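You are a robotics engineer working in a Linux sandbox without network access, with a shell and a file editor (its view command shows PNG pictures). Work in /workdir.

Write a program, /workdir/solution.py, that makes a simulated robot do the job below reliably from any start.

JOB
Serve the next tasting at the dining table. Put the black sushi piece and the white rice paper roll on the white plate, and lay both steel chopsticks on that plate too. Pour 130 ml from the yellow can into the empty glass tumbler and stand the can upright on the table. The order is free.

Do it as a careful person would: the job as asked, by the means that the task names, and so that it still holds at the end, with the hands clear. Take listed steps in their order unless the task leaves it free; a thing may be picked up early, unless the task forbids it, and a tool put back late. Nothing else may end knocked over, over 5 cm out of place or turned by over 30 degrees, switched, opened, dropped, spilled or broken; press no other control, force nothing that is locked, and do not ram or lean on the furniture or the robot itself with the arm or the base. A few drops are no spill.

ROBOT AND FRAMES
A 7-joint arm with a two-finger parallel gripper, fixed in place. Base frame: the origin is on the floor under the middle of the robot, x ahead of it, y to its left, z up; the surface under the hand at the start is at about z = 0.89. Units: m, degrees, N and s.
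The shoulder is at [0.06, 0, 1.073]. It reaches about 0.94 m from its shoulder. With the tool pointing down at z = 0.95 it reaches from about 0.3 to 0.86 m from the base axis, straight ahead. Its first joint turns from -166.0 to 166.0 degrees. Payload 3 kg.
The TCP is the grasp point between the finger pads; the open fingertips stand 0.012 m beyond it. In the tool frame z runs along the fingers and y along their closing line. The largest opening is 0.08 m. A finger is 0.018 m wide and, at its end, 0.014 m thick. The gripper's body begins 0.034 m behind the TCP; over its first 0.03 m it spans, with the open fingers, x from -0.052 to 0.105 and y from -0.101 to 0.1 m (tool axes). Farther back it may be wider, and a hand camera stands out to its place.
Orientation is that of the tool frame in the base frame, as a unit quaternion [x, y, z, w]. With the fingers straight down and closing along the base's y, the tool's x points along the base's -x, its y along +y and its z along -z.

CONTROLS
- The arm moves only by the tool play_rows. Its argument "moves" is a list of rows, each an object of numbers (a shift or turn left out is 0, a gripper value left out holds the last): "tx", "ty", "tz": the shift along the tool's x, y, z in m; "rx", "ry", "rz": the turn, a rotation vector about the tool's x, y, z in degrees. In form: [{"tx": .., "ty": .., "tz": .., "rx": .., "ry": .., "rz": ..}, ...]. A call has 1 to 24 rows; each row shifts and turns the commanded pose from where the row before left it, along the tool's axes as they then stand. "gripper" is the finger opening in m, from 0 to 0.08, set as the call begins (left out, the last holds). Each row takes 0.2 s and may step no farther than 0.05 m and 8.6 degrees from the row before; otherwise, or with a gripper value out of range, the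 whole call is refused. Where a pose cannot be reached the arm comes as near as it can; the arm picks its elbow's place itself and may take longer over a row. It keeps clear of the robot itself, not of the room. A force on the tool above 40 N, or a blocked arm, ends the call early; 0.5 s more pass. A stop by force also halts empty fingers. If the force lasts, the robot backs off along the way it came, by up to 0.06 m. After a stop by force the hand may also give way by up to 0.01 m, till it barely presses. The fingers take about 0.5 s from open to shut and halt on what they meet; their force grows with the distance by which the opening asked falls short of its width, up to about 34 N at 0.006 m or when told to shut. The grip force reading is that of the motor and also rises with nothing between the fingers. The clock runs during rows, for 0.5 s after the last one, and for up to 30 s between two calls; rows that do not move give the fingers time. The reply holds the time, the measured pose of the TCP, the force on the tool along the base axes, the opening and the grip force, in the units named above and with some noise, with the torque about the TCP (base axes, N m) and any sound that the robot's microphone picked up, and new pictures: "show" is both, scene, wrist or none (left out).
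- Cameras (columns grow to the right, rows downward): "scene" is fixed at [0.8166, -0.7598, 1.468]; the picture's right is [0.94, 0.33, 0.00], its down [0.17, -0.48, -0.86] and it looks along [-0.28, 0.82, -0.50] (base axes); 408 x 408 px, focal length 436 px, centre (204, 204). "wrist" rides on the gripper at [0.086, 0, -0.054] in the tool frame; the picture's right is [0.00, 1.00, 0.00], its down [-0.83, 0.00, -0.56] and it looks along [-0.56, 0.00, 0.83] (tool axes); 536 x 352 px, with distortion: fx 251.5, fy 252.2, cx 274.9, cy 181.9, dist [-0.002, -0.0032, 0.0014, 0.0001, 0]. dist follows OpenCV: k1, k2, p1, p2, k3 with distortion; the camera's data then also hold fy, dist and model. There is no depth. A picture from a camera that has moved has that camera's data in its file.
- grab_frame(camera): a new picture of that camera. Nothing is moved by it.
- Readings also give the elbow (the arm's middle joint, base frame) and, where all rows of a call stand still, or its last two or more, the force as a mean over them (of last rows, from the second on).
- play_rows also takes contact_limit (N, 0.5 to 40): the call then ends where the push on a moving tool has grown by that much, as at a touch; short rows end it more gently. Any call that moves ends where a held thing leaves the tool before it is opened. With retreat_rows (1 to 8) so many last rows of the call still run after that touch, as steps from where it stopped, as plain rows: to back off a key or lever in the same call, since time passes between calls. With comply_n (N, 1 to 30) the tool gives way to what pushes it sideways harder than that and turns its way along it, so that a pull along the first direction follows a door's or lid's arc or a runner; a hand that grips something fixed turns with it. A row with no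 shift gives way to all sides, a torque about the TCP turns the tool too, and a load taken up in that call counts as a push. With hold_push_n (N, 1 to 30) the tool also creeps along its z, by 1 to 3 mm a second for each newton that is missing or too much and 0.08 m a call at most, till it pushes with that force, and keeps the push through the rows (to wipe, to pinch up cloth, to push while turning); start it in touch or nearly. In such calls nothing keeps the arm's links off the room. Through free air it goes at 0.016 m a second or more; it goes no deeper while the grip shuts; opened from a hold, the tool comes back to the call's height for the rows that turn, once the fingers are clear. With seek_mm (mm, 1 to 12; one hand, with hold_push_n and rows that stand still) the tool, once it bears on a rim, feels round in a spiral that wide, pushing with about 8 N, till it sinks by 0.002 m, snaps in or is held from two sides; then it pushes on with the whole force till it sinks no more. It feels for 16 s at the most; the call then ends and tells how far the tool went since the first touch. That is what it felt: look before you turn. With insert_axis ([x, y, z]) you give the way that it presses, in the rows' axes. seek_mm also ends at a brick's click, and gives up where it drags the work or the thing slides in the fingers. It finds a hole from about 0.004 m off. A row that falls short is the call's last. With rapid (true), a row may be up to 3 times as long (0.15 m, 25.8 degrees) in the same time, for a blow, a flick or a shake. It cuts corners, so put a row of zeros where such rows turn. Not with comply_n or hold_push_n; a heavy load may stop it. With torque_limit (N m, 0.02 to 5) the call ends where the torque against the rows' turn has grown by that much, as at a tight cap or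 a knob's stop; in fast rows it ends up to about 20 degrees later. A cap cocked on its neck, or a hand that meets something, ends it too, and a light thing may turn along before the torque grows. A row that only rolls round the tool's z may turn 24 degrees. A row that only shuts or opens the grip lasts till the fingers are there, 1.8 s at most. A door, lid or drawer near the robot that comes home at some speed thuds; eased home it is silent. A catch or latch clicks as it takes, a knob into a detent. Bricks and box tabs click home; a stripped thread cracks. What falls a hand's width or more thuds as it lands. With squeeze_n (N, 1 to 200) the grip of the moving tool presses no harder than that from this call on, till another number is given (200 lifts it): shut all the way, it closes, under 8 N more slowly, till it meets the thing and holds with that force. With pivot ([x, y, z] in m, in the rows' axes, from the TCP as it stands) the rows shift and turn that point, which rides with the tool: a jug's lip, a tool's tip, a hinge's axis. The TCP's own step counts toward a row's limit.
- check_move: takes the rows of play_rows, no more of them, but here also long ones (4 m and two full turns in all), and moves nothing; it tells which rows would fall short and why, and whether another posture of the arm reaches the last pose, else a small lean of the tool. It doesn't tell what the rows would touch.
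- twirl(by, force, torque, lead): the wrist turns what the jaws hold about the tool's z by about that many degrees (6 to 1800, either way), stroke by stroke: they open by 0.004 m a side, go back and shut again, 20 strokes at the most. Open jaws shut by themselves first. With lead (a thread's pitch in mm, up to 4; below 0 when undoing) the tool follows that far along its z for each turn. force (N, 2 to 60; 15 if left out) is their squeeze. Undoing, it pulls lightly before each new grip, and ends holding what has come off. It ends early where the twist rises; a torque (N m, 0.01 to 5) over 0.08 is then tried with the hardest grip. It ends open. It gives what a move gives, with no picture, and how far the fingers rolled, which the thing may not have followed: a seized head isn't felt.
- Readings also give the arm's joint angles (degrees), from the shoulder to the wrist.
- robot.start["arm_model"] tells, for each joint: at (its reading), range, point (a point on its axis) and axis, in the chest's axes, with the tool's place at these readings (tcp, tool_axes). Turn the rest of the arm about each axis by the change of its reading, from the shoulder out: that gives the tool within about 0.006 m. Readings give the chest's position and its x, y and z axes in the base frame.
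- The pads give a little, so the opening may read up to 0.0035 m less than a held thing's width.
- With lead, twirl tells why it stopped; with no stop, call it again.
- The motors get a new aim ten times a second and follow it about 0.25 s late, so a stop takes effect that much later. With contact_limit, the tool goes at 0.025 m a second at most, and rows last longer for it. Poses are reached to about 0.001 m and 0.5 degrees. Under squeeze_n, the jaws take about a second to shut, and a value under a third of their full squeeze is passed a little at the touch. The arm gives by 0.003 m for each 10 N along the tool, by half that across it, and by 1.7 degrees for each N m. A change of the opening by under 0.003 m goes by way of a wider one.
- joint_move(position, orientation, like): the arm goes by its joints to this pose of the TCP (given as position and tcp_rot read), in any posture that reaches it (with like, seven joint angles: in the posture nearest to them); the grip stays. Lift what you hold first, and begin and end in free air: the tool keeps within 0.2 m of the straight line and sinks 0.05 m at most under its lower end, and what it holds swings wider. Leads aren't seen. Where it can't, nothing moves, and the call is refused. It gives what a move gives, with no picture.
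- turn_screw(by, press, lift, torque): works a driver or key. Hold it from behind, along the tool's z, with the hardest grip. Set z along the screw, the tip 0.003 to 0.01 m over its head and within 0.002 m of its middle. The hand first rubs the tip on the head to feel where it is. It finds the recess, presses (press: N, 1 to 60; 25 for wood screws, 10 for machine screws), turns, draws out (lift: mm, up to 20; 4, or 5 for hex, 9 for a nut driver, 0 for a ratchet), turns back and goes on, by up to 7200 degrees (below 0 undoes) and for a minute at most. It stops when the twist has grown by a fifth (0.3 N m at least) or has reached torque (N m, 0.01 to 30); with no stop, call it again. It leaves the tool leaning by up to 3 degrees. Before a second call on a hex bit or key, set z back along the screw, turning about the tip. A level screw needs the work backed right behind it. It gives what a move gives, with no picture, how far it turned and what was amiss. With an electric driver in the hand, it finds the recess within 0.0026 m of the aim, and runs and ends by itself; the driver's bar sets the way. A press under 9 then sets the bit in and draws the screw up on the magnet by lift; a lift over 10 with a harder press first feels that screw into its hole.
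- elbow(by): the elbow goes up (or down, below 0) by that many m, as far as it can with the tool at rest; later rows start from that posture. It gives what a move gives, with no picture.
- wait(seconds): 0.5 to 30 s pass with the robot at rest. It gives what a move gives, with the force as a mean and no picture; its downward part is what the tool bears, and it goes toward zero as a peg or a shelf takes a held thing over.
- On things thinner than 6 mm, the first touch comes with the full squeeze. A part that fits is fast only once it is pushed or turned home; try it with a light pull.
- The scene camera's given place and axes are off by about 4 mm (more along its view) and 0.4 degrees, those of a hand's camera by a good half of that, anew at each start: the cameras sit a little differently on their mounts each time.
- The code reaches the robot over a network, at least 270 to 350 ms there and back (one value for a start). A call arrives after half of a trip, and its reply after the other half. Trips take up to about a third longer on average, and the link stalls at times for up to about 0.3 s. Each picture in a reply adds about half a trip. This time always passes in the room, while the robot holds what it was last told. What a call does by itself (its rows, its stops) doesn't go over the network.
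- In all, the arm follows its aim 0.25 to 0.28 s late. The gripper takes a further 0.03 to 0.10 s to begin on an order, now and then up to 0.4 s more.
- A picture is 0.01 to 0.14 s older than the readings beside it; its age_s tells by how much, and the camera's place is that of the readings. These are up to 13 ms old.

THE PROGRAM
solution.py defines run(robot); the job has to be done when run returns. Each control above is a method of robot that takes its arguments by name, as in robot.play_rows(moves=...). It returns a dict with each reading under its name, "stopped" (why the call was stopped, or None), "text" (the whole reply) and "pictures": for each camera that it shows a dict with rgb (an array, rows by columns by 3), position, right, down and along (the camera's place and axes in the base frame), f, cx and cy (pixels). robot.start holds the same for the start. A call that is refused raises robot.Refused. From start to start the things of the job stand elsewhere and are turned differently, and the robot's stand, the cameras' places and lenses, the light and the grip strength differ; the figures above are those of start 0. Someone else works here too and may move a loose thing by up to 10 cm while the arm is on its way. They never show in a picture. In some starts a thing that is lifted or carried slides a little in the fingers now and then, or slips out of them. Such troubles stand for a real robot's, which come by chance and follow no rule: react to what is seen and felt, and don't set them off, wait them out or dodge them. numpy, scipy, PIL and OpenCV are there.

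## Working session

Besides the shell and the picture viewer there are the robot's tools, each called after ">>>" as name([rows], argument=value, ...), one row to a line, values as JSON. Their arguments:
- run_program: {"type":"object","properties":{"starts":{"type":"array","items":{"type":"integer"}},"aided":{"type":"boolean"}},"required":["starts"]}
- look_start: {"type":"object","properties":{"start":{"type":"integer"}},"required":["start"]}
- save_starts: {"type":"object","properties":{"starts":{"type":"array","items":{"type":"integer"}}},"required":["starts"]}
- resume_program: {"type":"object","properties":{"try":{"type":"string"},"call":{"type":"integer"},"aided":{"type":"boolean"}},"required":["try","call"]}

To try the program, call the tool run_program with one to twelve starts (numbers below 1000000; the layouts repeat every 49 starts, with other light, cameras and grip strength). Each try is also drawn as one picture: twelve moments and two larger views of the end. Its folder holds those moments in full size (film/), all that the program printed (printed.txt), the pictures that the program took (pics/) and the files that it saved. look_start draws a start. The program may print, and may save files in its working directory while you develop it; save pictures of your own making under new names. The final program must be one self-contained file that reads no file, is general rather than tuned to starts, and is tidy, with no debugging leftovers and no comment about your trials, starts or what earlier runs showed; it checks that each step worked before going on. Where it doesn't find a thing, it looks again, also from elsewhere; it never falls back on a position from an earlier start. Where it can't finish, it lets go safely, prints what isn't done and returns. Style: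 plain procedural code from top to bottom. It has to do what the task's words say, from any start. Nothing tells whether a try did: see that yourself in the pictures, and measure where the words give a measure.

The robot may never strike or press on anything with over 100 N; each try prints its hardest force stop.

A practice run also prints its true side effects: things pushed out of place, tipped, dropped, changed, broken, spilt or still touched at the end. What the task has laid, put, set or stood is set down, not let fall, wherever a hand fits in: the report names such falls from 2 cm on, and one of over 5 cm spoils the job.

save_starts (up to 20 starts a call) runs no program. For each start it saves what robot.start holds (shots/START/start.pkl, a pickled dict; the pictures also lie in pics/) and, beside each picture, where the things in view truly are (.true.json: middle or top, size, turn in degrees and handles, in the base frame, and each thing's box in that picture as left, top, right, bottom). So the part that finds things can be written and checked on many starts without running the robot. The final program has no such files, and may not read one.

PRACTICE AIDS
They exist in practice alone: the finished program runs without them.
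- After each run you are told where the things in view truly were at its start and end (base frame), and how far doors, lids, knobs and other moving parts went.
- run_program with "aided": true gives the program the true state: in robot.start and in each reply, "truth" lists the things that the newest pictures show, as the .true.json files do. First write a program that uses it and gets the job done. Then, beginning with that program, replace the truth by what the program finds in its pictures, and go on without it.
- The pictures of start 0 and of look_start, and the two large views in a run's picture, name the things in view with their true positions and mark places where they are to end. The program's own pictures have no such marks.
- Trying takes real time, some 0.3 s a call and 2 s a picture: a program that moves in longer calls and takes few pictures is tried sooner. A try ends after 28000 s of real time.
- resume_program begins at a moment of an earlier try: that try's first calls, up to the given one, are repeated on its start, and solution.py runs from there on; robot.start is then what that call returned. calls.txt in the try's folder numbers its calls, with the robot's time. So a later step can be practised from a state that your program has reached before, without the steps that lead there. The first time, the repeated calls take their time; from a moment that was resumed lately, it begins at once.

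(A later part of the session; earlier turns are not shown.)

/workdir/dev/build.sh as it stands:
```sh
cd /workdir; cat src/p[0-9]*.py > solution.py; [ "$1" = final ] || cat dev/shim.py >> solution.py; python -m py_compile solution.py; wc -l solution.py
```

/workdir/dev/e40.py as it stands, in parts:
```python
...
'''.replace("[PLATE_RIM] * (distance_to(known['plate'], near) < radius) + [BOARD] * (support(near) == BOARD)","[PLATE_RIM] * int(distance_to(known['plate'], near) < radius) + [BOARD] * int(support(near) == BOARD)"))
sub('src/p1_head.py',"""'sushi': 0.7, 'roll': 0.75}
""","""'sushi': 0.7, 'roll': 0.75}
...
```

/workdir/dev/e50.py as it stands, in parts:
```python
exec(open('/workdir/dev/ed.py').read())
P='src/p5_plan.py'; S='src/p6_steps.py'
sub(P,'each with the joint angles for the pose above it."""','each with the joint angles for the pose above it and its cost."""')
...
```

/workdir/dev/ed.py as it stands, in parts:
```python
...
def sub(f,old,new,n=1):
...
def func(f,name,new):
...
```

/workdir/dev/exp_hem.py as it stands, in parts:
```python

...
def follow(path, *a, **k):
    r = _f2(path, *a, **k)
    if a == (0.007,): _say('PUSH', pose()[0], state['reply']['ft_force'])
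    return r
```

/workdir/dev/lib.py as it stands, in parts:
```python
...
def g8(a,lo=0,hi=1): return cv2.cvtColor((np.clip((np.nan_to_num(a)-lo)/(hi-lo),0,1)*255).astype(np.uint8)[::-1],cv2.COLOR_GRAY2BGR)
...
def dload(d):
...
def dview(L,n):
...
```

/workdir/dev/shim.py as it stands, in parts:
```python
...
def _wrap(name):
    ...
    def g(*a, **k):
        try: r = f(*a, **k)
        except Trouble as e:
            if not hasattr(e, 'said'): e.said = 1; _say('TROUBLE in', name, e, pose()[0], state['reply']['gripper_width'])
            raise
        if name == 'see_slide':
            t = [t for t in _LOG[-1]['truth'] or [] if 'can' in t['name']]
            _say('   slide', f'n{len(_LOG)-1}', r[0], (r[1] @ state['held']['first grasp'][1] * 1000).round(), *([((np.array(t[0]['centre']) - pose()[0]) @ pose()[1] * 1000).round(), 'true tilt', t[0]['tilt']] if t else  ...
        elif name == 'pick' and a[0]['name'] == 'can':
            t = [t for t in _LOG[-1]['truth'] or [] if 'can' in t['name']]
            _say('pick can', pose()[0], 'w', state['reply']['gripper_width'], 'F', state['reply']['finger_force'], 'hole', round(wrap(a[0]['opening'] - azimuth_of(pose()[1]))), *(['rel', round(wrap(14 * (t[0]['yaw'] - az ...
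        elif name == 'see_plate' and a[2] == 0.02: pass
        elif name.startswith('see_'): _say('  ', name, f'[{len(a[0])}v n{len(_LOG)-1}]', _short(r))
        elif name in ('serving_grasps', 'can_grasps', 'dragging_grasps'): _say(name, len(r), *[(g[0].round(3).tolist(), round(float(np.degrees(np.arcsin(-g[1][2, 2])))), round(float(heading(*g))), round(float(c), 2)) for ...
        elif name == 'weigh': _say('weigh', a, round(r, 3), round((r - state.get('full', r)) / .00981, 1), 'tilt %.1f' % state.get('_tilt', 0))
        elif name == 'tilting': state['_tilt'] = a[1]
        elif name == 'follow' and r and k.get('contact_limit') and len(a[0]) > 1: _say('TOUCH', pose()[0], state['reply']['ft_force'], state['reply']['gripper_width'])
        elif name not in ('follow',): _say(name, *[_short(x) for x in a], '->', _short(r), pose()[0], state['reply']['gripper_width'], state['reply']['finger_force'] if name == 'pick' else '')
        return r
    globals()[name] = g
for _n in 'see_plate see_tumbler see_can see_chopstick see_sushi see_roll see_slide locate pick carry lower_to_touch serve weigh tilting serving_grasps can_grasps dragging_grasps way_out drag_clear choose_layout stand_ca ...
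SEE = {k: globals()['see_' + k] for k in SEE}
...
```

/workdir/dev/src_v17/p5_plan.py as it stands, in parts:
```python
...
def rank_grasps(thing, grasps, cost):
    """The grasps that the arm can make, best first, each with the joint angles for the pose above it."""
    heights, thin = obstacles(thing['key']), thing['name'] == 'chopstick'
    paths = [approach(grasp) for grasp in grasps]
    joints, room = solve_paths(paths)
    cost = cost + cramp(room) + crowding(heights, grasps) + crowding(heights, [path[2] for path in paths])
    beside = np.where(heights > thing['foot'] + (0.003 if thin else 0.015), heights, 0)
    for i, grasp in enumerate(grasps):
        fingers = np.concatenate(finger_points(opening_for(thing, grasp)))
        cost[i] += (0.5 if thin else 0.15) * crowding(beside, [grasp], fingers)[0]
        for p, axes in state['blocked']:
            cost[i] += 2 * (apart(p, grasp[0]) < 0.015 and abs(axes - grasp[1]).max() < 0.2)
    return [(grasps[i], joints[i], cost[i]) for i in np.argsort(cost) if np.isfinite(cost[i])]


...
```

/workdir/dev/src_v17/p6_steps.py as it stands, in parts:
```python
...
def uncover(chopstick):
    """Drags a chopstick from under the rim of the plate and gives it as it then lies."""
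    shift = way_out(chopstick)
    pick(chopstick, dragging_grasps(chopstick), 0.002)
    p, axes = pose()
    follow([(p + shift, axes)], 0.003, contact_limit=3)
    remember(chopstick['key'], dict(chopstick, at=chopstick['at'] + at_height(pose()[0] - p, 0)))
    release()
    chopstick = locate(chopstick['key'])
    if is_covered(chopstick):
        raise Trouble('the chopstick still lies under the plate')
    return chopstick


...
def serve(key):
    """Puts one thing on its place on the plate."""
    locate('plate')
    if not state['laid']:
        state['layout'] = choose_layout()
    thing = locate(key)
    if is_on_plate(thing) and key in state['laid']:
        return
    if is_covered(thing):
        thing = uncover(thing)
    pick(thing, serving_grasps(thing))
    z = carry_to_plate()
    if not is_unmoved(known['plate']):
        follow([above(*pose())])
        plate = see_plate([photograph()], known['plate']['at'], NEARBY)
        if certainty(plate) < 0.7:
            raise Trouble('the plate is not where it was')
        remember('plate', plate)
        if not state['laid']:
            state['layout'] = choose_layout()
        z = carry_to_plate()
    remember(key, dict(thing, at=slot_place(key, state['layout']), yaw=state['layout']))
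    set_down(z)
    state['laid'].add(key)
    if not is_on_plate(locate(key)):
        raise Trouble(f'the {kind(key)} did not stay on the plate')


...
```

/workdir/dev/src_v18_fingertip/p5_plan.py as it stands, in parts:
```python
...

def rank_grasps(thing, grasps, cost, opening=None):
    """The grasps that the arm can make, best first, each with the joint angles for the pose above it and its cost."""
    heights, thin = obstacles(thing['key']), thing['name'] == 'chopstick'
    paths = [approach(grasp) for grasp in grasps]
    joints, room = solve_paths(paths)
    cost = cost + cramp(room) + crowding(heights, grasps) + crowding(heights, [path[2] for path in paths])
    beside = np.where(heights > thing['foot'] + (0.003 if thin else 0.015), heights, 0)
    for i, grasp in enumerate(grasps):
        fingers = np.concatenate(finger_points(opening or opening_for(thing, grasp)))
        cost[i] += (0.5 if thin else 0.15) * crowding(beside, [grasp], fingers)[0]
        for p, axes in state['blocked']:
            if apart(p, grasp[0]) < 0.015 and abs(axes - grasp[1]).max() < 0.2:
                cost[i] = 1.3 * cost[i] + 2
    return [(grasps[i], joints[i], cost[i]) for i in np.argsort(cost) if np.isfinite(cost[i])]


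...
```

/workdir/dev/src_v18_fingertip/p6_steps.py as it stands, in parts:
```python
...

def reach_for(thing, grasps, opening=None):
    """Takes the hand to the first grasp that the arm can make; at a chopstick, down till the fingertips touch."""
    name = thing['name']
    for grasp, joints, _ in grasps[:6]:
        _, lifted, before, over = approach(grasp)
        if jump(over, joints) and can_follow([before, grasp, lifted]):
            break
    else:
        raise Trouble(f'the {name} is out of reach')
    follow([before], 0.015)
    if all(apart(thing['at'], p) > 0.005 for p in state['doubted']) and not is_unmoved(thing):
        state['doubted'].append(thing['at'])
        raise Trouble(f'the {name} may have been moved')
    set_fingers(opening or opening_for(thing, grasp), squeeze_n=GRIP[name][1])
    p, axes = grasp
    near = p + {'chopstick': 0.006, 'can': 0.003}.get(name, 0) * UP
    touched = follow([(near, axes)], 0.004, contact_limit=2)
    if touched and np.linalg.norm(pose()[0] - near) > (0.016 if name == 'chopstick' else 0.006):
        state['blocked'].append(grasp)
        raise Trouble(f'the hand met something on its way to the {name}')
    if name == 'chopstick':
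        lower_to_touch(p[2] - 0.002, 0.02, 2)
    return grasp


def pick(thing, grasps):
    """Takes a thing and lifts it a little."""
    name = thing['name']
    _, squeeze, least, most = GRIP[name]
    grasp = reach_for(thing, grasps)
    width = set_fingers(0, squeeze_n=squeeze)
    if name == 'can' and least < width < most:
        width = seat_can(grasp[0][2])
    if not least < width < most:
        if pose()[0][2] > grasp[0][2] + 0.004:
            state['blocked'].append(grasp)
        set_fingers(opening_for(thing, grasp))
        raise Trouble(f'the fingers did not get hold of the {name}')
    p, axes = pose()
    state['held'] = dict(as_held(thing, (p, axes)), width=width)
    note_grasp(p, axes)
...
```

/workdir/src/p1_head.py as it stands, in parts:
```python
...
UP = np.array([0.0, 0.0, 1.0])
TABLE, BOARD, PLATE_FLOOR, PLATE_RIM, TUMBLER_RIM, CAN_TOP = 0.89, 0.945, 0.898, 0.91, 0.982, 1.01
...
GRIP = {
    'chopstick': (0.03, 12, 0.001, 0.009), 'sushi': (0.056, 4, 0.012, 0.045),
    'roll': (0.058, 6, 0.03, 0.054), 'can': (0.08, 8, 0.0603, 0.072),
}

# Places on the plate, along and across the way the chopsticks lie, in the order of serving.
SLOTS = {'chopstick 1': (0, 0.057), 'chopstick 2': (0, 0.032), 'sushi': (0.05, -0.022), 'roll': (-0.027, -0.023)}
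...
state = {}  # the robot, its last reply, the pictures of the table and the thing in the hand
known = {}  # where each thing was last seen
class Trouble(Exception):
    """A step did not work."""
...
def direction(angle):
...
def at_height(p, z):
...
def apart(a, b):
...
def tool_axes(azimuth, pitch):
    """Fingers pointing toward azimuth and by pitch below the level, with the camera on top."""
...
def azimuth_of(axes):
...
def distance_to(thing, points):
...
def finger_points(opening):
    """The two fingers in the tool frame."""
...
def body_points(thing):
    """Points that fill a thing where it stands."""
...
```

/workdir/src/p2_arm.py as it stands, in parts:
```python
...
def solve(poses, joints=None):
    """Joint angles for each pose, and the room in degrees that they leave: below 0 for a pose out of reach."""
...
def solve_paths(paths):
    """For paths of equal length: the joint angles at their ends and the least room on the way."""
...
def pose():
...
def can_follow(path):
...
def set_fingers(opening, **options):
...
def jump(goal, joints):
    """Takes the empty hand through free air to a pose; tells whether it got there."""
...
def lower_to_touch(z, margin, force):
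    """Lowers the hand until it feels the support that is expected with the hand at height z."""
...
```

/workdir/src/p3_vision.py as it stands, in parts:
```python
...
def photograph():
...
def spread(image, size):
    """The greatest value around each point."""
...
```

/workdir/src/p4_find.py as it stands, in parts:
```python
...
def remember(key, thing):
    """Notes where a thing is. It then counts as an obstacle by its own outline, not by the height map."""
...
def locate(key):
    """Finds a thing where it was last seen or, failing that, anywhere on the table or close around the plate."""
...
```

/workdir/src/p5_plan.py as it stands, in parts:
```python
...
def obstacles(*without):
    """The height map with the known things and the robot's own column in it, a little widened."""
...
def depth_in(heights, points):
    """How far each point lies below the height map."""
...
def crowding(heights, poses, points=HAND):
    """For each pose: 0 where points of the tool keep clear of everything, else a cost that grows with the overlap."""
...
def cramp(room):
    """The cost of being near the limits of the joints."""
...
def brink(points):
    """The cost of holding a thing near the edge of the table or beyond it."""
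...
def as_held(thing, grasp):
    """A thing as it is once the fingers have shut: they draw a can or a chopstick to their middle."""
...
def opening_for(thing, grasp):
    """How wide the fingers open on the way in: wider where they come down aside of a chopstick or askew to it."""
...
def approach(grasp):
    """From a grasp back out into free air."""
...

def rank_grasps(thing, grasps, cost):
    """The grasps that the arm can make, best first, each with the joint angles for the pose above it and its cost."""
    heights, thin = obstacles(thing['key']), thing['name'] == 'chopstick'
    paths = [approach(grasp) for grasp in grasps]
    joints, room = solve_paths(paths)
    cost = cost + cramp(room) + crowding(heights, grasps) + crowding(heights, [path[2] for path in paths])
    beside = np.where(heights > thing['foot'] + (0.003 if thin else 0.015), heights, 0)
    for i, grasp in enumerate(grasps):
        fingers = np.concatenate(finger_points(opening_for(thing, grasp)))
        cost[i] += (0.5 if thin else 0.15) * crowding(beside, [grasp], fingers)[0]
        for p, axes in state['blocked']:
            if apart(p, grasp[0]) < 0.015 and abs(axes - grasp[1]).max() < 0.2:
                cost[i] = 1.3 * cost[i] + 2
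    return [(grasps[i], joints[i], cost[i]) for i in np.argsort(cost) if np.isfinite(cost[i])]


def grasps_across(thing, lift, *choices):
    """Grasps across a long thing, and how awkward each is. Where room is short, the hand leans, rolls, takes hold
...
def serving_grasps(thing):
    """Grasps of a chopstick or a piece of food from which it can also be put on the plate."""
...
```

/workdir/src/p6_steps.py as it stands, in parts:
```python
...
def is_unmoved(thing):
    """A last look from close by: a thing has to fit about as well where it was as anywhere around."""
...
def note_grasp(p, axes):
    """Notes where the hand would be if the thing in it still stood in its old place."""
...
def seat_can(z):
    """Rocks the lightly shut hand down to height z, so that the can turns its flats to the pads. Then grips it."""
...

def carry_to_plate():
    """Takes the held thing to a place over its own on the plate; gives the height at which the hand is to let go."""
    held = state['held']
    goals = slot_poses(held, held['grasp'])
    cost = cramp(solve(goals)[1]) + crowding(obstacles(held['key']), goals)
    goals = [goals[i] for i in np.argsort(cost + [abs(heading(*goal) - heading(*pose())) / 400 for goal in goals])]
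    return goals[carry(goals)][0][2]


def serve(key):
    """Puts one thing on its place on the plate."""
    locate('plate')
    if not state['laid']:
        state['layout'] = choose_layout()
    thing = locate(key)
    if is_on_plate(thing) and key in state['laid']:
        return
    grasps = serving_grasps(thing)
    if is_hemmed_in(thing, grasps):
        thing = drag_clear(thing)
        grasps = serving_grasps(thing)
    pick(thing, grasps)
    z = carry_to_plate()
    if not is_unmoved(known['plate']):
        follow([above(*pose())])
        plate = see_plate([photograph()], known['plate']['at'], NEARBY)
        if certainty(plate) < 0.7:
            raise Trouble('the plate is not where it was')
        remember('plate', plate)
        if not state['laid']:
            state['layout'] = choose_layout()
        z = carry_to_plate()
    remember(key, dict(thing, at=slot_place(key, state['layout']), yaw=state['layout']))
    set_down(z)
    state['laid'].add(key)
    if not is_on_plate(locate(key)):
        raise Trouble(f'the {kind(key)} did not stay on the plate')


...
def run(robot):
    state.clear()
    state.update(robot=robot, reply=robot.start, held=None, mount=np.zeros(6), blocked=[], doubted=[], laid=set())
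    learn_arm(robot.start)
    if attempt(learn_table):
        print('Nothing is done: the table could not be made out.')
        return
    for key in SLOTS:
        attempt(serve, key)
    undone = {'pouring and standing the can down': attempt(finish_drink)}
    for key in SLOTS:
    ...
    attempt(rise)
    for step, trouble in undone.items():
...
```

```bash
cd /workdir; cat > dev/t_hem4.py <<'EOF'
exec(open('dev/lib.py').read())
d,n,k=('039_start41',15,'chopstick 2')
L=dload(d); dview(L,n); st=known[k]
ch=((100,90,72,55,48),(0,),np.linspace(-0.105,0.105,15),(0,-0.027,0.027,-.045,.045),(0,-25,25,-45,45,-60,60))
G,c=grasps_across(st,0.003,*ch); O=np.array(list(itertools.product((0,180),*ch)))
H=obstacles(k); cr=crowding(H,G); paths=[approach(g) for g in G]; room=solve_paths(paths)[1]; cb=crowding(H,[p[2] for p in paths])
sw=np.array([depth_in(obstacles('plate',k) if 0 else H,body_points(as_held(st,g))).max() for g in G])
for i in np.argsort(cr+cb+(room<2)*3)[:25]: print(O[i],G[i][0],round(c[i],1),round(cr[i],1),round(cb[i],1),round(room[i]),sw[i].round(3))
g=state['grid']; im=g8(H,0.88,1.05); m=(distance_to(st,g)<0.004)[::-1]; im[m]=(0,0,255)
cv2.imwrite('dev/m1.png',cv2.resize(im,None,fx=4,fy=4,interpolation=0))
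EOF
python dev/t_hem4.py
```

```text
[  0.     48.      0.     -0.105  -0.045 -45.   ] [ 0.8789 -0.1604  0.9069] 11.4 0.0 0.0 -90 0.15
[  0.    100.      0.      0.105  -0.045   0.   ] [ 0.732  -0.033   0.9054] 8.8 6.3 0.0 66 -0.0
[  0.    100.      0.      0.105  -0.045  25.   ] [ 0.7522 -0.0344  0.9054] 9.5 6.7 0.0 67 0.15
[  0.    100.      0.      0.09   -0.045   0.   ] [ 0.7418 -0.0444  0.9054] 6.8 6.7 0.0 65 -0.0
[  0.    100.      0.      0.09   -0.045  25.   ] [ 0.762  -0.0457  0.9054] 7.5 6.9 0.0 66 0.15
[180.     72.      0.      0.09    0.045   0.   ] [ 0.7418 -0.0444  0.9062] 7.1 7.4 0.0 66 -0.0
[180.     72.      0.      0.105   0.045   0.   ] [ 0.732  -0.033   0.9062] 9.1 7.8 0.0 64 -0.0
[  0.    100.      0.      0.075  -0.045  25.   ] [ 0.7719 -0.057   0.9054] 5.8 7.8 0.0 64 0.15
[  0.    100.      0.      0.105   0.     25.   ] [ 0.7659 -0.0035  0.9054] 8.6 8.1 0.0 65 0.15
[180.     72.      0.      0.09    0.027   0.   ] [ 0.7554 -0.0326  0.9062] 6.8 8.6 0.0 67 -0.0
[  0.    100.      0.      0.09    0.045  45.   ] [0.7775 0.0098 0.9054] 8.1 9.2 0.0 64 0.15
[180.     90.      0.      0.105   0.045   0.   ] [ 0.732 -0.033  0.905] 8.4 9.2 0.0 58 -0.0
[ 0.    90.     0.     0.105 -0.045  0.   ] [ 0.732 -0.033  0.905] 8.4 9.4 0.0 58 -0.0
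[  0.    100.      0.      0.105  -0.027   0.   ] [ 0.7456 -0.0212  0.9054] 8.4 10.3 0.0 64 -0.0
[180.     90.      0.      0.105   0.027   0.   ] [ 0.7456 -0.0212  0.905 ] 8.0 10.3 0.0 65 -0.0
[ 0.    90.     0.     0.105 -0.027  0.   ] [ 0.7456 -0.0212  0.905 ] 8.0 10.4 0.0 65 -0.0
[  0.    100.      0.      0.09   -0.027   0.   ] [ 0.7554 -0.0326  0.9054] 6.5 10.7 0.0 66 -0.0
[180.     72.      0.      0.105   0.027   0.   ] [ 0.7456 -0.0212  0.9062] 8.8 11.0 0.0 67 -0.0
[180.     55.      0.      0.075   0.045   0.   ] [ 0.7516 -0.0557  0.907 ] 6.1 12.2 0.0 59 -0.0
[180.     55.      0.      0.09    0.045   0.   ] [ 0.7418 -0.0444  0.907 ] 7.8 12.3 0.0 59 -0.0
[180.     55.      0.      0.105   0.045   0.   ] [ 0.732 -0.033  0.907] 9.8 12.5 0.0 57 -0.0
[ 0.    90.     0.     0.105  0.027 45.   ] [0.767  0.0113 0.905 ] 9.3 13.1 0.0 59 0.15
[ 0.    90.     0.     0.105  0.045 45.   ] [0.7677 0.0212 0.905 ] 9.7 13.1 0.0 58 0.15
[ 0.    90.     0.     0.105  0.045 25.   ] [0.7797 0.0273 0.905 ] 9.1 14.2 0.0 54 0.15
[180.     48.      0.      0.075   0.045  25.   ] [ 0.7719 -0.057   0.9069] 7.1 14.5 0.0 30 0.15
```

View /workdir/dev/m1.png

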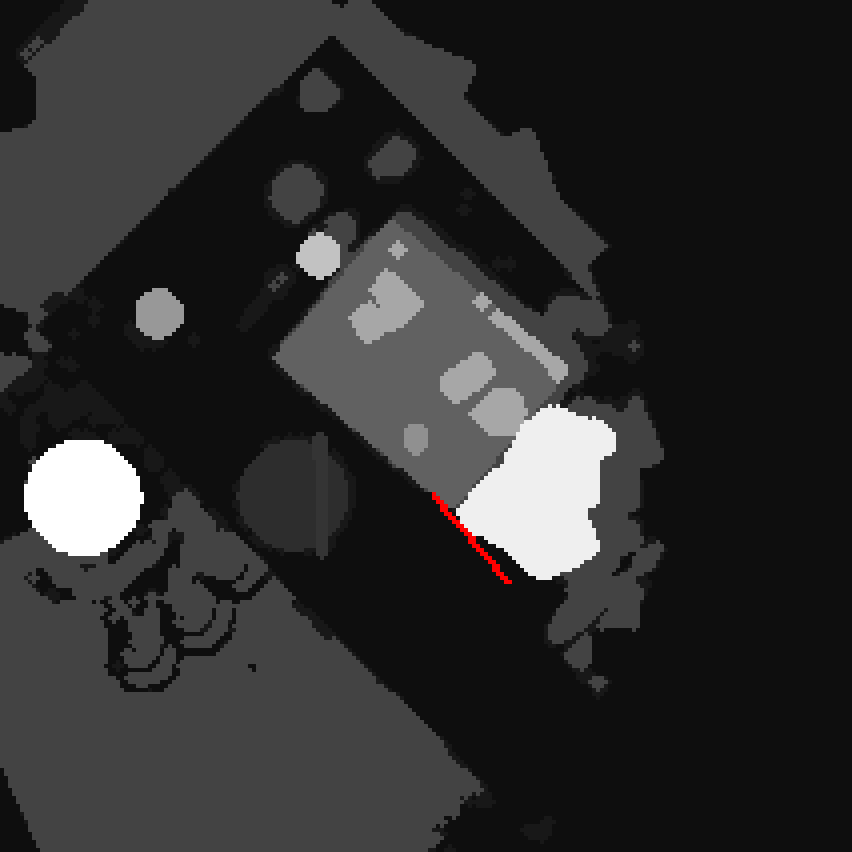

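```bash
cd /workdir; cat > dev/t_hem4.py <<'EOF'
exec(open('dev/lib.py').read())
d,n,k=('039_start41',15,'chopstick 2')
L=dload(d); dview(L,n); st=known[k]
ch=((100,90,72,55,48),(0,),np.linspace(-0.105,0.105,15),(0,-0.027,0.027,-.045,.045),(0,-25,25,-45,45,-60,60))
G,c=grasps_across(st,0.003,*ch); O=np.array(list(itertools.product((0,180),*ch)))
H0=obstacles(k); paths=[approach(g) for g in G]; room=solve_paths(paths)[1]
Hs=[-spread(-H0,s) for s in (1,3,5,7,9)]
CR=np.array([crowding(H,G) for H in Hs]).T
H=np.mean(Hs[:4],0); cr=crowding(H,G)
sw=np.array([depth_in(Hs[1],body_points(as_held(st,g))).max() for g in G])
for i in np.argsort(CR.mean(1)+(room<2)*300+sw*100+(O[:,3]>0)*0)[:30]: print(O[i],G[i][0],round(c[i],1),CR[i].round(1),round(cr[i],1),round(room[i]),sw[i].round(3))
EOF
python dev/t_hem4.py
```

```text
[180.     90.      0.      0.105   0.045   0.   ] [ 0.732 -0.033  0.905] 8.4 [9.2 4.9 4.1 4.  3.2] 4.0 58 -0.0
[ 0.    90.     0.     0.105 -0.045  0.   ] [ 0.732 -0.033  0.905] 8.4 [9.4 4.9 4.1 4.  3.2] 4.0 58 -0.0
[  0.    100.      0.      0.09   -0.045   0.   ] [ 0.7418 -0.0444  0.9054] 6.8 [6.7 5.7 5.  4.8 4.3] 4.9 65 -0.0
[  0.    100.      0.      0.105  -0.045   0.   ] [ 0.732  -0.033   0.9054] 8.8 [6.3 6.  5.8 5.2 4.5] 5.4 66 -0.0
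[180.     72.      0.      0.09    0.045   0.   ] [ 0.7418 -0.0444  0.9062] 7.1 [7.4 7.1 6.7 6.1 5.4] 6.2 66 -0.0
[  0.    100.      0.      0.09   -0.027   0.   ] [ 0.7554 -0.0326  0.9054] 6.5 [10.7  7.   6.   5.1  4.8] 5.3 66 -0.0
[180.     72.      0.      0.105   0.045   0.   ] [ 0.732  -0.033   0.9062] 9.1 [7.8 7.1 6.7 6.4 5.6] 6.5 64 -0.0
[180.     72.      0.      0.09    0.027   0.   ] [ 0.7554 -0.0326  0.9062] 6.8 [8.6 8.2 7.4 6.4 5.6] 6.7 67 -0.0
[ 0.    90.     0.     0.105 -0.027  0.   ] [ 0.7456 -0.0212  0.905 ] 8.0 [10.4  9.3  8.6  4.2  4. ] 4.4 65 -0.0
[180.     90.      0.      0.105   0.027   0.   ] [ 0.7456 -0.0212  0.905 ] 8.0 [10.3  9.4  8.6  4.2  4. ] 4.4 65 -0.0
[  0.    100.      0.      0.105  -0.027   0.   ] [ 0.7456 -0.0212  0.9054] 8.4 [10.3 10.1  6.4  5.5  4.8] 5.8 64 -0.0
[180.     72.      0.      0.105   0.027   0.   ] [ 0.7456 -0.0212  0.9062] 8.8 [11.   8.   7.6  7.1  6.5] 7.2 67 -0.0
[180.    100.      0.      0.105   0.045   0.   ] [ 0.732  -0.033   0.9054] 8.8 [21.3 11.7  4.6  3.6  2.6] 4.0 58 -0.0
[ 0.    90.     0.     0.09  -0.045  0.   ] [ 0.7418 -0.0444  0.905 ] 6.4 [33.1  8.4  3.7  3.4  3. ] 7.4 65 -0.0
[180.     90.      0.      0.09    0.045   0.   ] [ 0.7418 -0.0444  0.905 ] 6.4 [33.1  8.4  3.7  3.4  3. ] 7.4 65 -0.0
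[180.     55.      0.      0.075   0.045   0.   ] [ 0.7516 -0.0557  0.907 ] 6.1 [12.2 11.3 10.2  9.8  8.2] 9.9 59 -0.0
[180.     55.      0.      0.09    0.045   0.   ] [ 0.7418 -0.0444  0.907 ] 7.8 [12.3 11.4 10.6 10.3  9. ] 10.5 59 -0.0
[180.     72.      0.      0.075   0.045   0.   ] [ 0.7516 -0.0557  0.9062] 5.4 [31.4  6.7  5.9  5.6  4.8] 6.2 68 -0.0
[180.     55.      0.      0.105   0.045   0.   ] [ 0.732 -0.033  0.907] 9.8 [12.5 11.7 11.1 10.6  9.7] 10.8 57 -0.0
[180.     55.      0.      0.06    0.045  25.   ] [ 0.7817 -0.0683  0.907 ] 5.5 [17.9 10.8 10.   9.4  8.6] 9.6 40 -0.0
[180.     72.      0.      0.06    0.045  25.   ] [ 0.7817 -0.0683  0.9062] 4.8 [34.7  7.   6.2  5.8  5. ] 6.0 56 -0.0
[180.     55.      0.      0.075   0.027   0.   ] [ 0.7652 -0.0439  0.907 ] 5.8 [15.5 13.  12.  10.7  8.9] 11.2 58 -0.0
[180.     48.      0.      0.06    0.045  25.   ] [ 0.7817 -0.0683  0.9069] 5.7 [15.1 13.8 12.5 11.6 10. ] 12.0 30 -0.0
[180.     48.      0.     -0.105   0.045  60.   ] [ 0.907  -0.1798  0.9069] 11.8 [34.3 29.3  0.   0.   0. ] 8.3 17 -0.0
[180.     48.      0.      0.075   0.045   0.   ] [ 0.7516 -0.0557  0.9069] 6.4 [15.4 14.2 12.9 12.3 10.3] 12.6 59 -0.0
[ 0.    72.     0.     0.105 -0.045  0.   ] [ 0.732  -0.033   0.9062] 9.1 [39.5 18.8  3.6  3.5  1.3] 5.8 48 -0.0
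[180.     55.      0.      0.09    0.027   0.   ] [ 0.7554 -0.0326  0.907 ] 7.5 [19.1 13.3 12.4 11.4 10.4] 11.7 61 -0.0
[180.     48.      0.      0.09    0.045   0.   ] [ 0.7418 -0.0444  0.9069] 8.1 [15.4 14.3 13.5 12.7 11. ] 13.1 58 -0.0
[180.    100.      0.      0.105   0.027   0.   ] [ 0.7456 -0.0212  0.9054] 8.4 [23.8 18.6 11.4 10.4  2.7] 10.9 54 -0.0
[180.     55.      0.      0.06    0.045   0.   ] [ 0.7614 -0.067   0.907 ] 4.7 [36.4 11.   9.4  8.7  2.2] 9.8 59 -0.0
```

```bash
cd /workdir; cp -r src dev/src_v19_pinch; cp dev/src_v17/* src/
cat > dev/e51.py <<'EOF'
exec(open('/workdir/dev/ed.py').read())
P='src/p5_plan.py'; S='src/p6_steps.py'
sub(P,'def rank_grasps(thing, grasps, cost):','def rank_grasps(thing, grasps, cost, opening=None):')
sub(P,'finger_points(opening_for(thing, grasp)))','finger_points(opening or opening_for(thing, grasp)))')
sub(P,'each with the joint angles for the pose above it."""','each with the joint angles for the pose above it and its cost."""')
sub(P,'''            cost[i] += 2 * (apart(p, grasp[0]) < 0.015 and abs(axes - grasp[1]).max() < 0.2)
''','''            if apart(p, grasp[0]) < 0.015 and abs(axes - grasp[1]).max() < 0.2:
                cost[i] = 1.3 * cost[i] + 2
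''')
func(P,'way_out','''
def raking_poses(chopstick, shift):
    """Poses in which a fingertip of the open hand stands on the table behind a chopstick, to push it by a shift."""
    across = direction(chopstick['yaw'] + 90)
    ahead, poses, cost = across * np.sign(across @ shift), [], []
    choices = np.arange(0, 360, 22.5), (90, 65, 48), finger_points(0.08), np.linspace(-0.1, 0.1, 11)
    for turn, pitch, finger, off_middle in itertools.product(*choices):
        axes = tool_axes(chopstick['yaw'] + turn, pitch)
        corners = finger @ axes.T
        lowest = corners[corners[:, 2] < corners[:, 2].min() + 0.003]
        spot = at_height(chopstick['at'], TABLE + 0.002) + off_middle * direction(chopstick['yaw']) - 0.007 * ahead
        poses.append((spot - lowest[np.argmax(lowest @ ahead)], axes))
        cost.append((90 - pitch) / 50 + abs(off_middle) / 0.04)
    ends = [(p + shift, axes) for p, axes in poses]
    cost += cramp(solve(ends)[1]) + crowding(obstacles(chopstick['key']), ends)
    return rank_grasps(chopstick, poses, cost, 0.08)


def way_out(chopstick, angles):
    """The shift, at one of these angles to a chopstick, that takes it over the free table to where the hand has room."""
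    shifts = [length * direction(chopstick['yaw'] + angle) for length in np.arange(0.03, 0.16, 0.01) for angle in angles]
    heights, points = obstacles('plate', chopstick['key']), body_points(chopstick)
    grasps = [(at_height(chopstick['at'] + shift, TABLE + 0.014), tool_axes(chopstick['yaw'] + flip, 90))
              for shift in shifts for flip in (0, 180)]
    hand = np.minimum(cramp(solve(grasps)[1]), 2) + crowding(spread(heights, 3), grasps) / 3
    cost = hand.reshape(-1, 2).min(1)
    for i, shift in enumerate(shifts):
        swept = points + np.linspace(0, 1, 9)[:, None, None] * shift
        gaps = distance_to(known['plate'], swept).min(1)
        near_plate = max(0, min(gaps[0], 0.01) - gaps.min()) + max(0, 0.035 - gaps[-1])
        cost[i] += near_plate / 0.003 + depth_in(heights, swept[2:]).max() / 0.004
        cost[i] += brink(chopstick['at'] + shift) + np.linalg.norm(shift) / 0.1
    return shifts[np.argmin(cost)]
''')
func(S,'pick','''
def reach_for(thing, grasps, opening=None):
    """Takes the hand to the first grasp that the arm can make; at a chopstick, down till the fingertips touch."""
    name = thing['name']
    for grasp, joints, _ in grasps[:6]:
        _, lifted, before, over = approach(grasp)
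        if jump(over, joints) and can_follow([before, grasp, lifted]):
            break
    else:
        raise Trouble(f'the {name} is out of reach')
    follow([before], 0.015)
    if all(apart(thing['at'], p) > 0.005 for p in state['doubted']) and not is_unmoved(thing):
        state['doubted'].append(thing['at'])
        raise Trouble(f'the {name} may have been moved')
    set_fingers(opening or opening_for(thing, grasp), squeeze_n=GRIP[name][1])
    p, axes = grasp
    near = p + {'chopstick': 0.006, 'can': 0.003}.get(name, 0) * UP
    touched = follow([(near, axes)], 0.004, contact_limit=2)
    if touched and np.linalg.norm(pose()[0] - near) > (0.016 if name == 'chopstick' else 0.006):
        state['blocked'].append(grasp)
        raise Trouble(f'the hand met something on its way to the {name}')
    if name == 'chopstick':
        lower_to_touch(p[2] - 0.002, 0.02, 2)
    return grasp


def pick(thing, grasps, lift=0.018):
    """Takes a thing and lifts it a little."""
    name = thing['name']
    _, squeeze, least, most = GRIP[name]
    grasp = reach_for(thing, grasps)
    width = set_fingers(0, squeeze_n=squeeze)
    if name == 'can' and least < width < most:
        width = seat_can(grasp[0][2])
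    if not least < width < most:
        if pose()[0][2] > grasp[0][2] + 0.004:
            state['blocked'].append(grasp)
        set_fingers(opening_for(thing, grasp))
        raise Trouble(f'the fingers did not get hold of the {name}')
    p, axes = pose()
    state['held'] = dict(as_held(thing, (p, axes)), width=width)
    note_grasp(p, axes)
    if name == 'can':
        state['held'].update({'view': photograph(), 'first grasp': (p, axes), 'swing': 0, 'slide': np.zeros(3)})
    follow([(p + lift * UP, axes)], 0.005)
''')
sub(S,'shift = way_out(chopstick)\n','shift = way_out(chopstick, range(0, 360, 15))\n')
sub(S,'def carry_to_plate():','''def rake_out(chopstick):
    """Pushes a chopstick sideways into the open with a fingertip and gives it as it then lies."""
    shift = way_out(chopstick, (-110, -90, -70, 70, 90, 110))
    reach_for(chopstick, raking_poses(chopstick, shift), 0.08)
    p, axes = pose()
    follow([(p + 0.0007 * UP, axes), (p + 0.0007 * UP + shift, axes)], 0.004, contact_limit=4)
    remember(chopstick['key'], dict(chopstick, at=chopstick['at'] + 0.7 * at_height(pose()[0] - p, 0)))
    follow([(pose()[0] + 0.02 * UP, axes)], 0.007)
    return locate(chopstick['key'])


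def carry_to_plate():''')
sub(S,'''    pick(thing, serving_grasps(thing))
''','''    grasps = serving_grasps(thing)
    while thing['name'] == 'chopstick' and thing['foot'] == TABLE and state['rakes'] < 6:
        if grasps and grasps[0][2] < HEMMED_IN:
            break
        state['rakes'] += 1
        thing = rake_out(thing)
        grasps = serving_grasps(thing)
    pick(thing, grasps)
''')
sub(S,"blocked=[], doubted=[], laid=set())","laid=set())\n    state.update(blocked=[], doubted=[], rakes=0)")
sub('src/p1_head.py',"# Places on the plate,","HEMMED_IN = 4.5  # a chopstick whose best grasp costs more has no room for the hand\n\n# Places on the plate,")
EOF
python dev/e51.py; sed -i "s/'dragging_grasps')/'dragging_grasps', 'raking_poses')/; s/dragging_grasps way_out drag_clear/dragging_grasps raking_poses way_out uncover rake_out/" dev/shim.py
sed -i 's/laid=set())/laid=set(), rakes=0)/' dev/exp_hem.py dev/exp_cov.py; sed -i 's/a == (0.007,)/k.get("contact_limit") == 4/' dev/exp_hem.py
cat > dev/t_hem2.py <<'EOF'
exec(open('dev/lib.py').read())
for d,n,k in (('039_start41',15,'chopstick 2'),):
    L=dload(d); dview(L,n); st=known[k]; print(st['at'],st['yaw'],known['plate']['at'])
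    sh=way_out(st,(-110,-90,-70,70,90,110)); print(sh)
    t=time.time(); R=raking_poses(st,sh); print(time.time()-t,len(R))
    for g,j,c in R[:12]: print(g[0],'pitch',round(float(np.degrees(np.arcsin(-g[1][2,2])))),'az',round(azimuth_of(g[1])),'shift',round((g[0]-st['at'])@direction(st['yaw']),3),round(c,2), crowding(obstacles(k),[g]), 'board gap', distance_to(known['board'],g[0]+np.concatenate(finger_points(.08))@g[1].T).min().round(4))
L=dload('034_start60'); dview(L,15); print(way_out(known['chopstick 1'],range(0,360,15)))
EOF
python dev/t_hem2.py; grep way_out runs/034_start60/log.txt; grep -l -E "serving_grasps.* (4.78|7.98|19.14|2.33)\)" runs/*/log.txt
```

```text
[ 0.8348 -0.0828  0.893 ] 130.95000000000002 [0.4804 0.0035 0.91  ]
[-0.0755 -0.0655  0.    ]
0.9097585678100586 526
[ 0.917  -0.1921  0.9069] pitch 48 az 18 shift -0.136 5.35 [0.] board gap 0.1411
[ 0.8692 -0.1371  0.9069] pitch 48 az 63 shift -0.064 17.94 [14.6045] board gap 0.0902
[0.7604 0.0115 0.9069] pitch 48 az 41 shift 0.12 18.02 [5.4452] board gap -0.024
[0.7473 0.0266 0.9069] pitch 48 az 41 shift 0.14 19.69 [5.9062] board gap -0.0271
[ 0.7463 -0.0313  0.9067] pitch 65 az -49 shift 0.097 21.75 [9.4426] board gap -0.0288
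[ 0.7384 -0.0221  0.904 ] pitch 90 az 131 shift 0.109 21.91 [10.0011] board gap -0.0286
[ 0.8561 -0.122   0.9069] pitch 48 az 63 shift -0.044 22.14 [19.296] board gap 0.0722
[ 0.9006 -0.1501  0.9069] pitch 48 az 41 shift -0.094 23.16 [21.3206] board gap 0.1059
[ 0.9138 -0.1652  0.9069] pitch 48 az 41 shift -0.114 23.66 [21.3206] board gap 0.1251
[ 0.7735 -0.0036  0.9069] pitch 48 az 41 shift 0.1 26.28 [3.0748] board gap -0.0208
[ 0.7685 -0.053   0.9069] pitch 48 az -27 shift 0.066 27.59 [15.7134] board gap -0.0182
[ 0.7565 -0.043   0.9069] pitch 48 az -49 shift 0.081 28.54 [16.6441] board gap -0.0275
[ 0.0442 -0.0543  0.    ]
 203.7 way_out chopstick 1 [0.6276 0.0015] yaw 39 sc 0.51 -> [ 0.035  -0.0606  0.    ] [ 0.6913 -0.0646  1.1198] 0.0796 
runs/018_start13/log.txt
runs/024_start9/log.txt
runs/031_start58/log.txt
runs/031_start60/log.txt
runs/033_start60/log.txt
```

```bash
cd /workdir; for r in 018_start13 024_start9 031_start58; do grep -B1 -A6 -E "serving_grasps.* (4.78|7.98|19.14|2.33)\)" runs/$r/log.txt | cut -c1-170; echo; done
python - <<'EOF'
exec(open('/workdir/dev/ed.py').read())
sub('src/p6_steps.py',"follow([(p + 0.0007 * UP, axes), (p + 0.0007 * UP + shift, axes)], 0.004, contact_limit=4)","follow([(p + shift, axes)], 0.004, contact_limit=4)")
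EOF
bash dev/build.sh; cat dev/exp_hem.py >> solution.py
```

```text
 375.4 locate roll -> roll [ 0.7552 -0.4177] yaw 170 sc 1.28 [ 0.7571 -0.3448  1.1234] 0.0798 
 375.4 serving_grasps 75 ([0.755, -0.418, 0.97], 80, 21, 2.33)
 383.2    see_roll [1v n39] roll [ 0.7512 -0.4152] yaw 175 sc 0.90
 383.2    see_roll [1v n39] roll [ 0.7777 -0.4176] yaw 155 sc 1.06
 383.2 is_unmoved roll [ 0.7552 -0.4177] yaw 170 sc 1.28 -> True [ 0.744  -0.4154  1.0333] 0.0798 
 397.4 pick roll [ 0.7552 -0.4177] yaw 170 sc 1.28 <75> -> None [ 0.755  -0.4168  0.9878] 0.0455 4.4
 435.6 carry <2> -> 0 [ 0.3016 -0.1906  0.9759] 0.0455 
 435.6    see_plate [1v n40] plate [ 0.3333 -0.1808] yaw 0 sc 0.20

 183.7 locate chopstick 2 -> chopstick 2 [ 0.9203 -0.1944] yaw 123 sc 0.75 [ 0.8233 -0.192   1.1198] 0.0793 
 183.7 serving_grasps 64 ([0.899, -0.195, 0.906], 70, 161, 2.33)
 197.5    see_chopstick [1v n23] chopstick [ 0.9172 -0.1908] yaw 123 sc 0.55
 197.5    see_chopstick [1v n23] chopstick [ 0.9063 -0.1737] yaw 123 sc 0.57
 197.5 is_unmoved chopstick 2 [ 0.9203 -0.1944] yaw 123 sc 0.75 -> True [ 0.8789 -0.1812  0.9658] 0.0793 
 214.6 lower_to_touch 0.904354492739362 0.02 2 -> None [ 0.9    -0.1954  0.9046] 0.0793 
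 223.7 TROUBLE in pick the fingers did not get hold of the chopstick [ 0.9006 -0.1947  0.9086] 0.0789
 235.4    see_plate [2v n25] plate [0.4627 0.1488] yaw 0 sc 0.69

 196.9 locate chopstick 2 -> chopstick 2 [ 0.9199 -0.1936] yaw 123 sc 0.75 [ 0.8233 -0.1948  1.1198] 0.08 
 196.9 serving_grasps 67 ([0.898, -0.194, 0.906], 70, 161, 2.33)
 212.6    see_chopstick [1v n23] chopstick [ 0.9172 -0.19  ] yaw 123 sc 0.58
 212.6    see_chopstick [1v n23] chopstick [ 0.908  -0.1757] yaw 123 sc 0.60
 212.6 is_unmoved chopstick 2 [ 0.9199 -0.1936] yaw 123 sc 0.75 -> True [ 0.8797 -0.1824  0.9681] 0.08 
 230.8 lower_to_touch 0.904354492739362 0.02 2 -> None [ 0.899  -0.1944  0.9046] 0.08 
 240.1 TROUBLE in pick the fingers did not get hold of the chopstick [ 0.8995 -0.1948  0.9081] 0.0791
 252.3    see_plate [2v n25] plate [0.4619 0.1495] yaw 0 sc 0.81

1561 solution.py
```

>>> resume_program(try="037_start41", call=92, aided=true)

```text
start 41: the program ran to its end; ended at 374 s after 81 calls; force stops 0; side effects: none; picture: runs/040_start41/film.png
truly, at the start (base frame, m): steel chopstick middle [0.762, -0.092, 0.893], turned 132.0 degrees; side plate middle [0.48, 0.004, 0.9], turned -46.0 degrees; steel chopstick middle [0.637, -0.246, 0.893], turned -75.0 degrees; sushi piece middle [0.727, 0.114, 0.958]; rice paper roll middle [0.829, 0.239, 0.966]; sparkling water can middle [0.531, 0.482, 0.95], turned 136.0 degrees; tumbler middle [0.212, 0.366, 0.936], turned 91.0 degrees; ring pull middle [0.524, 0.488, 1.012], turned to 16.0 degrees (shut 0.0, open 80.0)
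truly, at the end (base frame, m): steel chopstick middle [0.513, 0.006, 0.913], turned 90.0 degrees; side plate middle [0.48, 0.004, 0.9], turned -46.0 degrees; steel chopstick middle [0.538, 0.003, 0.913], turned -89.0 degrees; sushi piece middle [0.727, 0.114, 0.958]; rice paper roll middle [0.829, 0.239, 0.966]; sparkling water can middle [0.531, 0.482, 0.95], turned 136.0 degrees; tumbler middle [0.212, 0.366, 0.936], turned 91.0 degrees; pickled cabbage bit middle [0.649, 0.17, 0.948], turned -45.0 degrees; pickled cabbage bit middle [0.63, 0.176, 0.949], turned -45.0 degrees; pickled cabbage bit middle [0.582, 0.232, 0.95], turned -45.0 degrees; dessert takeaway box left flap middle [0.885, 0.001, 0.98], turned to 88.0 degrees (shut 0.0, open 100.0); bamboo serving board middle [0.738, 0.266, 0.917], turned -40.0 degrees; dessert takeaway box front flap middle [0.909, -0.107, 0.982], turned to 100.0 degrees (shut 0.0, open 100.0); nut cheese crumb middle [0.694, 0.301, 0.951], turned -45.0 degrees; chocolate cookie sandwich middle [0.889, 0.172, 0.965]; nut cheese crumb middle [0.73, 0.303, 0.948], turned -45.0 degrees
truly, parts that move: ring pull turns from 0 (shut) to 80 (open) degrees: 16 at the start, 16 to 16 on the way, 16 at the end; dessert takeaway box left flap turns from 0 (shut) to 100 (open) degrees: 88 at the start, 88 to 88 on the way, 88 at the end; dessert takeaway box front flap turns from 0 (shut) to 100 (open) degrees: 100 at the start, 100 to 100 on the way, 100 at the end; lasagne takeaway box left flap turns from 0 (shut) to 100 (open) degrees: 90 at the start, 90 to 90 on the way, 90 at the end; dessert takeaway box back flap turns from 0 (shut) to 100 (open) degrees: 86 at the start, 86 to 86 on the way, 86 at the end; lasagne takeaway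 box front flap turns from 0 (shut) to 100 (open) degrees: 84 at the start, 84 to 84 on the way, 84 at the end; dessert takeaway box right flap turns from 0 (shut) to 100 (open) degrees: 104 at the start, 104 to 104 on the way, 104 at the end
```

```bash
cd /workdir; cp dev/final_v1.py solution.py; tail -n +10 runs/040_start41/log.txt | cut -c1-200
```

```text
 244.8    see_plate [2v n12] plate [0.4804 0.0034] yaw 0 sc 0.84
 244.8 locate plate -> plate [0.4804 0.0034] yaw 0 sc 0.84 [0.5777 0.0619 1.1158] 0.079 
 244.8 choose_layout -> 270.47987725392977 [0.5777 0.0619 1.1158] 0.079 
 253.9    see_chopstick [2v n14] chopstick [ 0.8347 -0.0829] yaw 131 sc 0.75
 253.9 locate chopstick 2 -> chopstick 2 [ 0.8347 -0.0829] yaw 131 sc 0.75 [ 0.799  -0.168   1.1198] 0.079 
 253.9 serving_grasps 450 ([0.787, -0.056, 0.907], 55, 160, 55.33)
 253.9 way_out chopstick 2 [ 0.8347 -0.0829] yaw 131 sc 0.75 <6> -> [-0.0755 -0.0655  0.    ] [ 0.799  -0.168   1.1198] 0.079 
 253.9 raking_poses 526 ([0.917, -0.192, 0.907], 48, 211, 14.38)
 268.4    see_chopstick [1v n15] chopstick [ 0.8363 -0.0859] yaw 128 sc 0.49
 268.4    see_chopstick [1v n15] chopstick [ 0.8677 -0.1257] yaw 128 sc 0.49
 268.4 is_unmoved chopstick 2 [ 0.8347 -0.0829] yaw 131 sc 0.75 -> True [ 0.8745 -0.2053  0.9548] 0.079 
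 281.7 lower_to_touch 0.9049399133629584 0.02 2 -> None [ 0.9173 -0.1934  0.9052] 0.079 
 288.7 PUSH [ 0.8404 -0.2574  0.9052] [0.0, 0.4, -0.2]
 300.5    see_chopstick [2v n17] chopstick [ 0.7883 -0.1171] yaw 108 sc 0.79
 300.5 locate chopstick 2 -> chopstick 2 [ 0.7883 -0.1171] yaw 108 sc 0.79 [ 0.7969 -0.0341  1.1198] 0.079 
 300.5 rake_out chopstick 2 [ 0.8347 -0.0829] yaw 131 sc 0.75 -> chopstick 2 [ 0.7883 -0.1171] yaw 108 sc 0.79 [ 0.7969 -0.0341  1.1198] 0.079 
 300.5 serving_grasps 650 ([0.769, -0.144, 0.904], 90, -60, 0.81)
 310.9    see_chopstick [1v n18] chopstick [ 0.7895 -0.1204] yaw 108 sc 0.62
 310.9    see_chopstick [1v n18] chopstick [ 0.7943 -0.1351] yaw 108 sc 0.63
 310.9 is_unmoved chopstick 2 [ 0.7883 -0.1171] yaw 108 sc 0.79 -> True [ 0.7683 -0.1454  0.9672] 0.079 
 324.1 lower_to_touch 0.902 0.02 2 -> None [ 0.7694 -0.1449  0.9023] 0.079 
 332.7 pick chopstick 2 [ 0.7883 -0.1171] yaw 108 sc 0.79 <650> -> None [ 0.7692 -0.1446  0.9207] 0.0038 12.7
 348.0 carry <2> -> 0 [ 0.5122 -0.0162  0.9491] 0.0038 
 348.0    see_plate [1v n19] plate [0.4805 0.0018] yaw 0 sc 0.32
 348.0    see_plate [1v n19] plate [0.4805 0.0018] yaw 0 sc 0.32
 348.0 is_unmoved plate [0.4804 0.0034] yaw 0 sc 0.84 -> True [ 0.5122 -0.0162  0.9491] 0.0038 
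 354.6 lower_to_touch 0.9223 0.016 1.5 -> None [ 0.5135 -0.0177  0.9222] 0.0038 
 369.2    see_chopstick [2v n21] chopstick [0.5173 0.005 ] yaw 92 sc 0.42
 369.2 locate chopstick 2 -> chopstick 2 [0.5173 0.005 ] yaw 92 sc 0.42 [0.6042 0.0048 1.1197] 0.0799 
 369.2 serve chopstick 2 -> None [0.6042 0.0048 1.1197] 0.0799 
```

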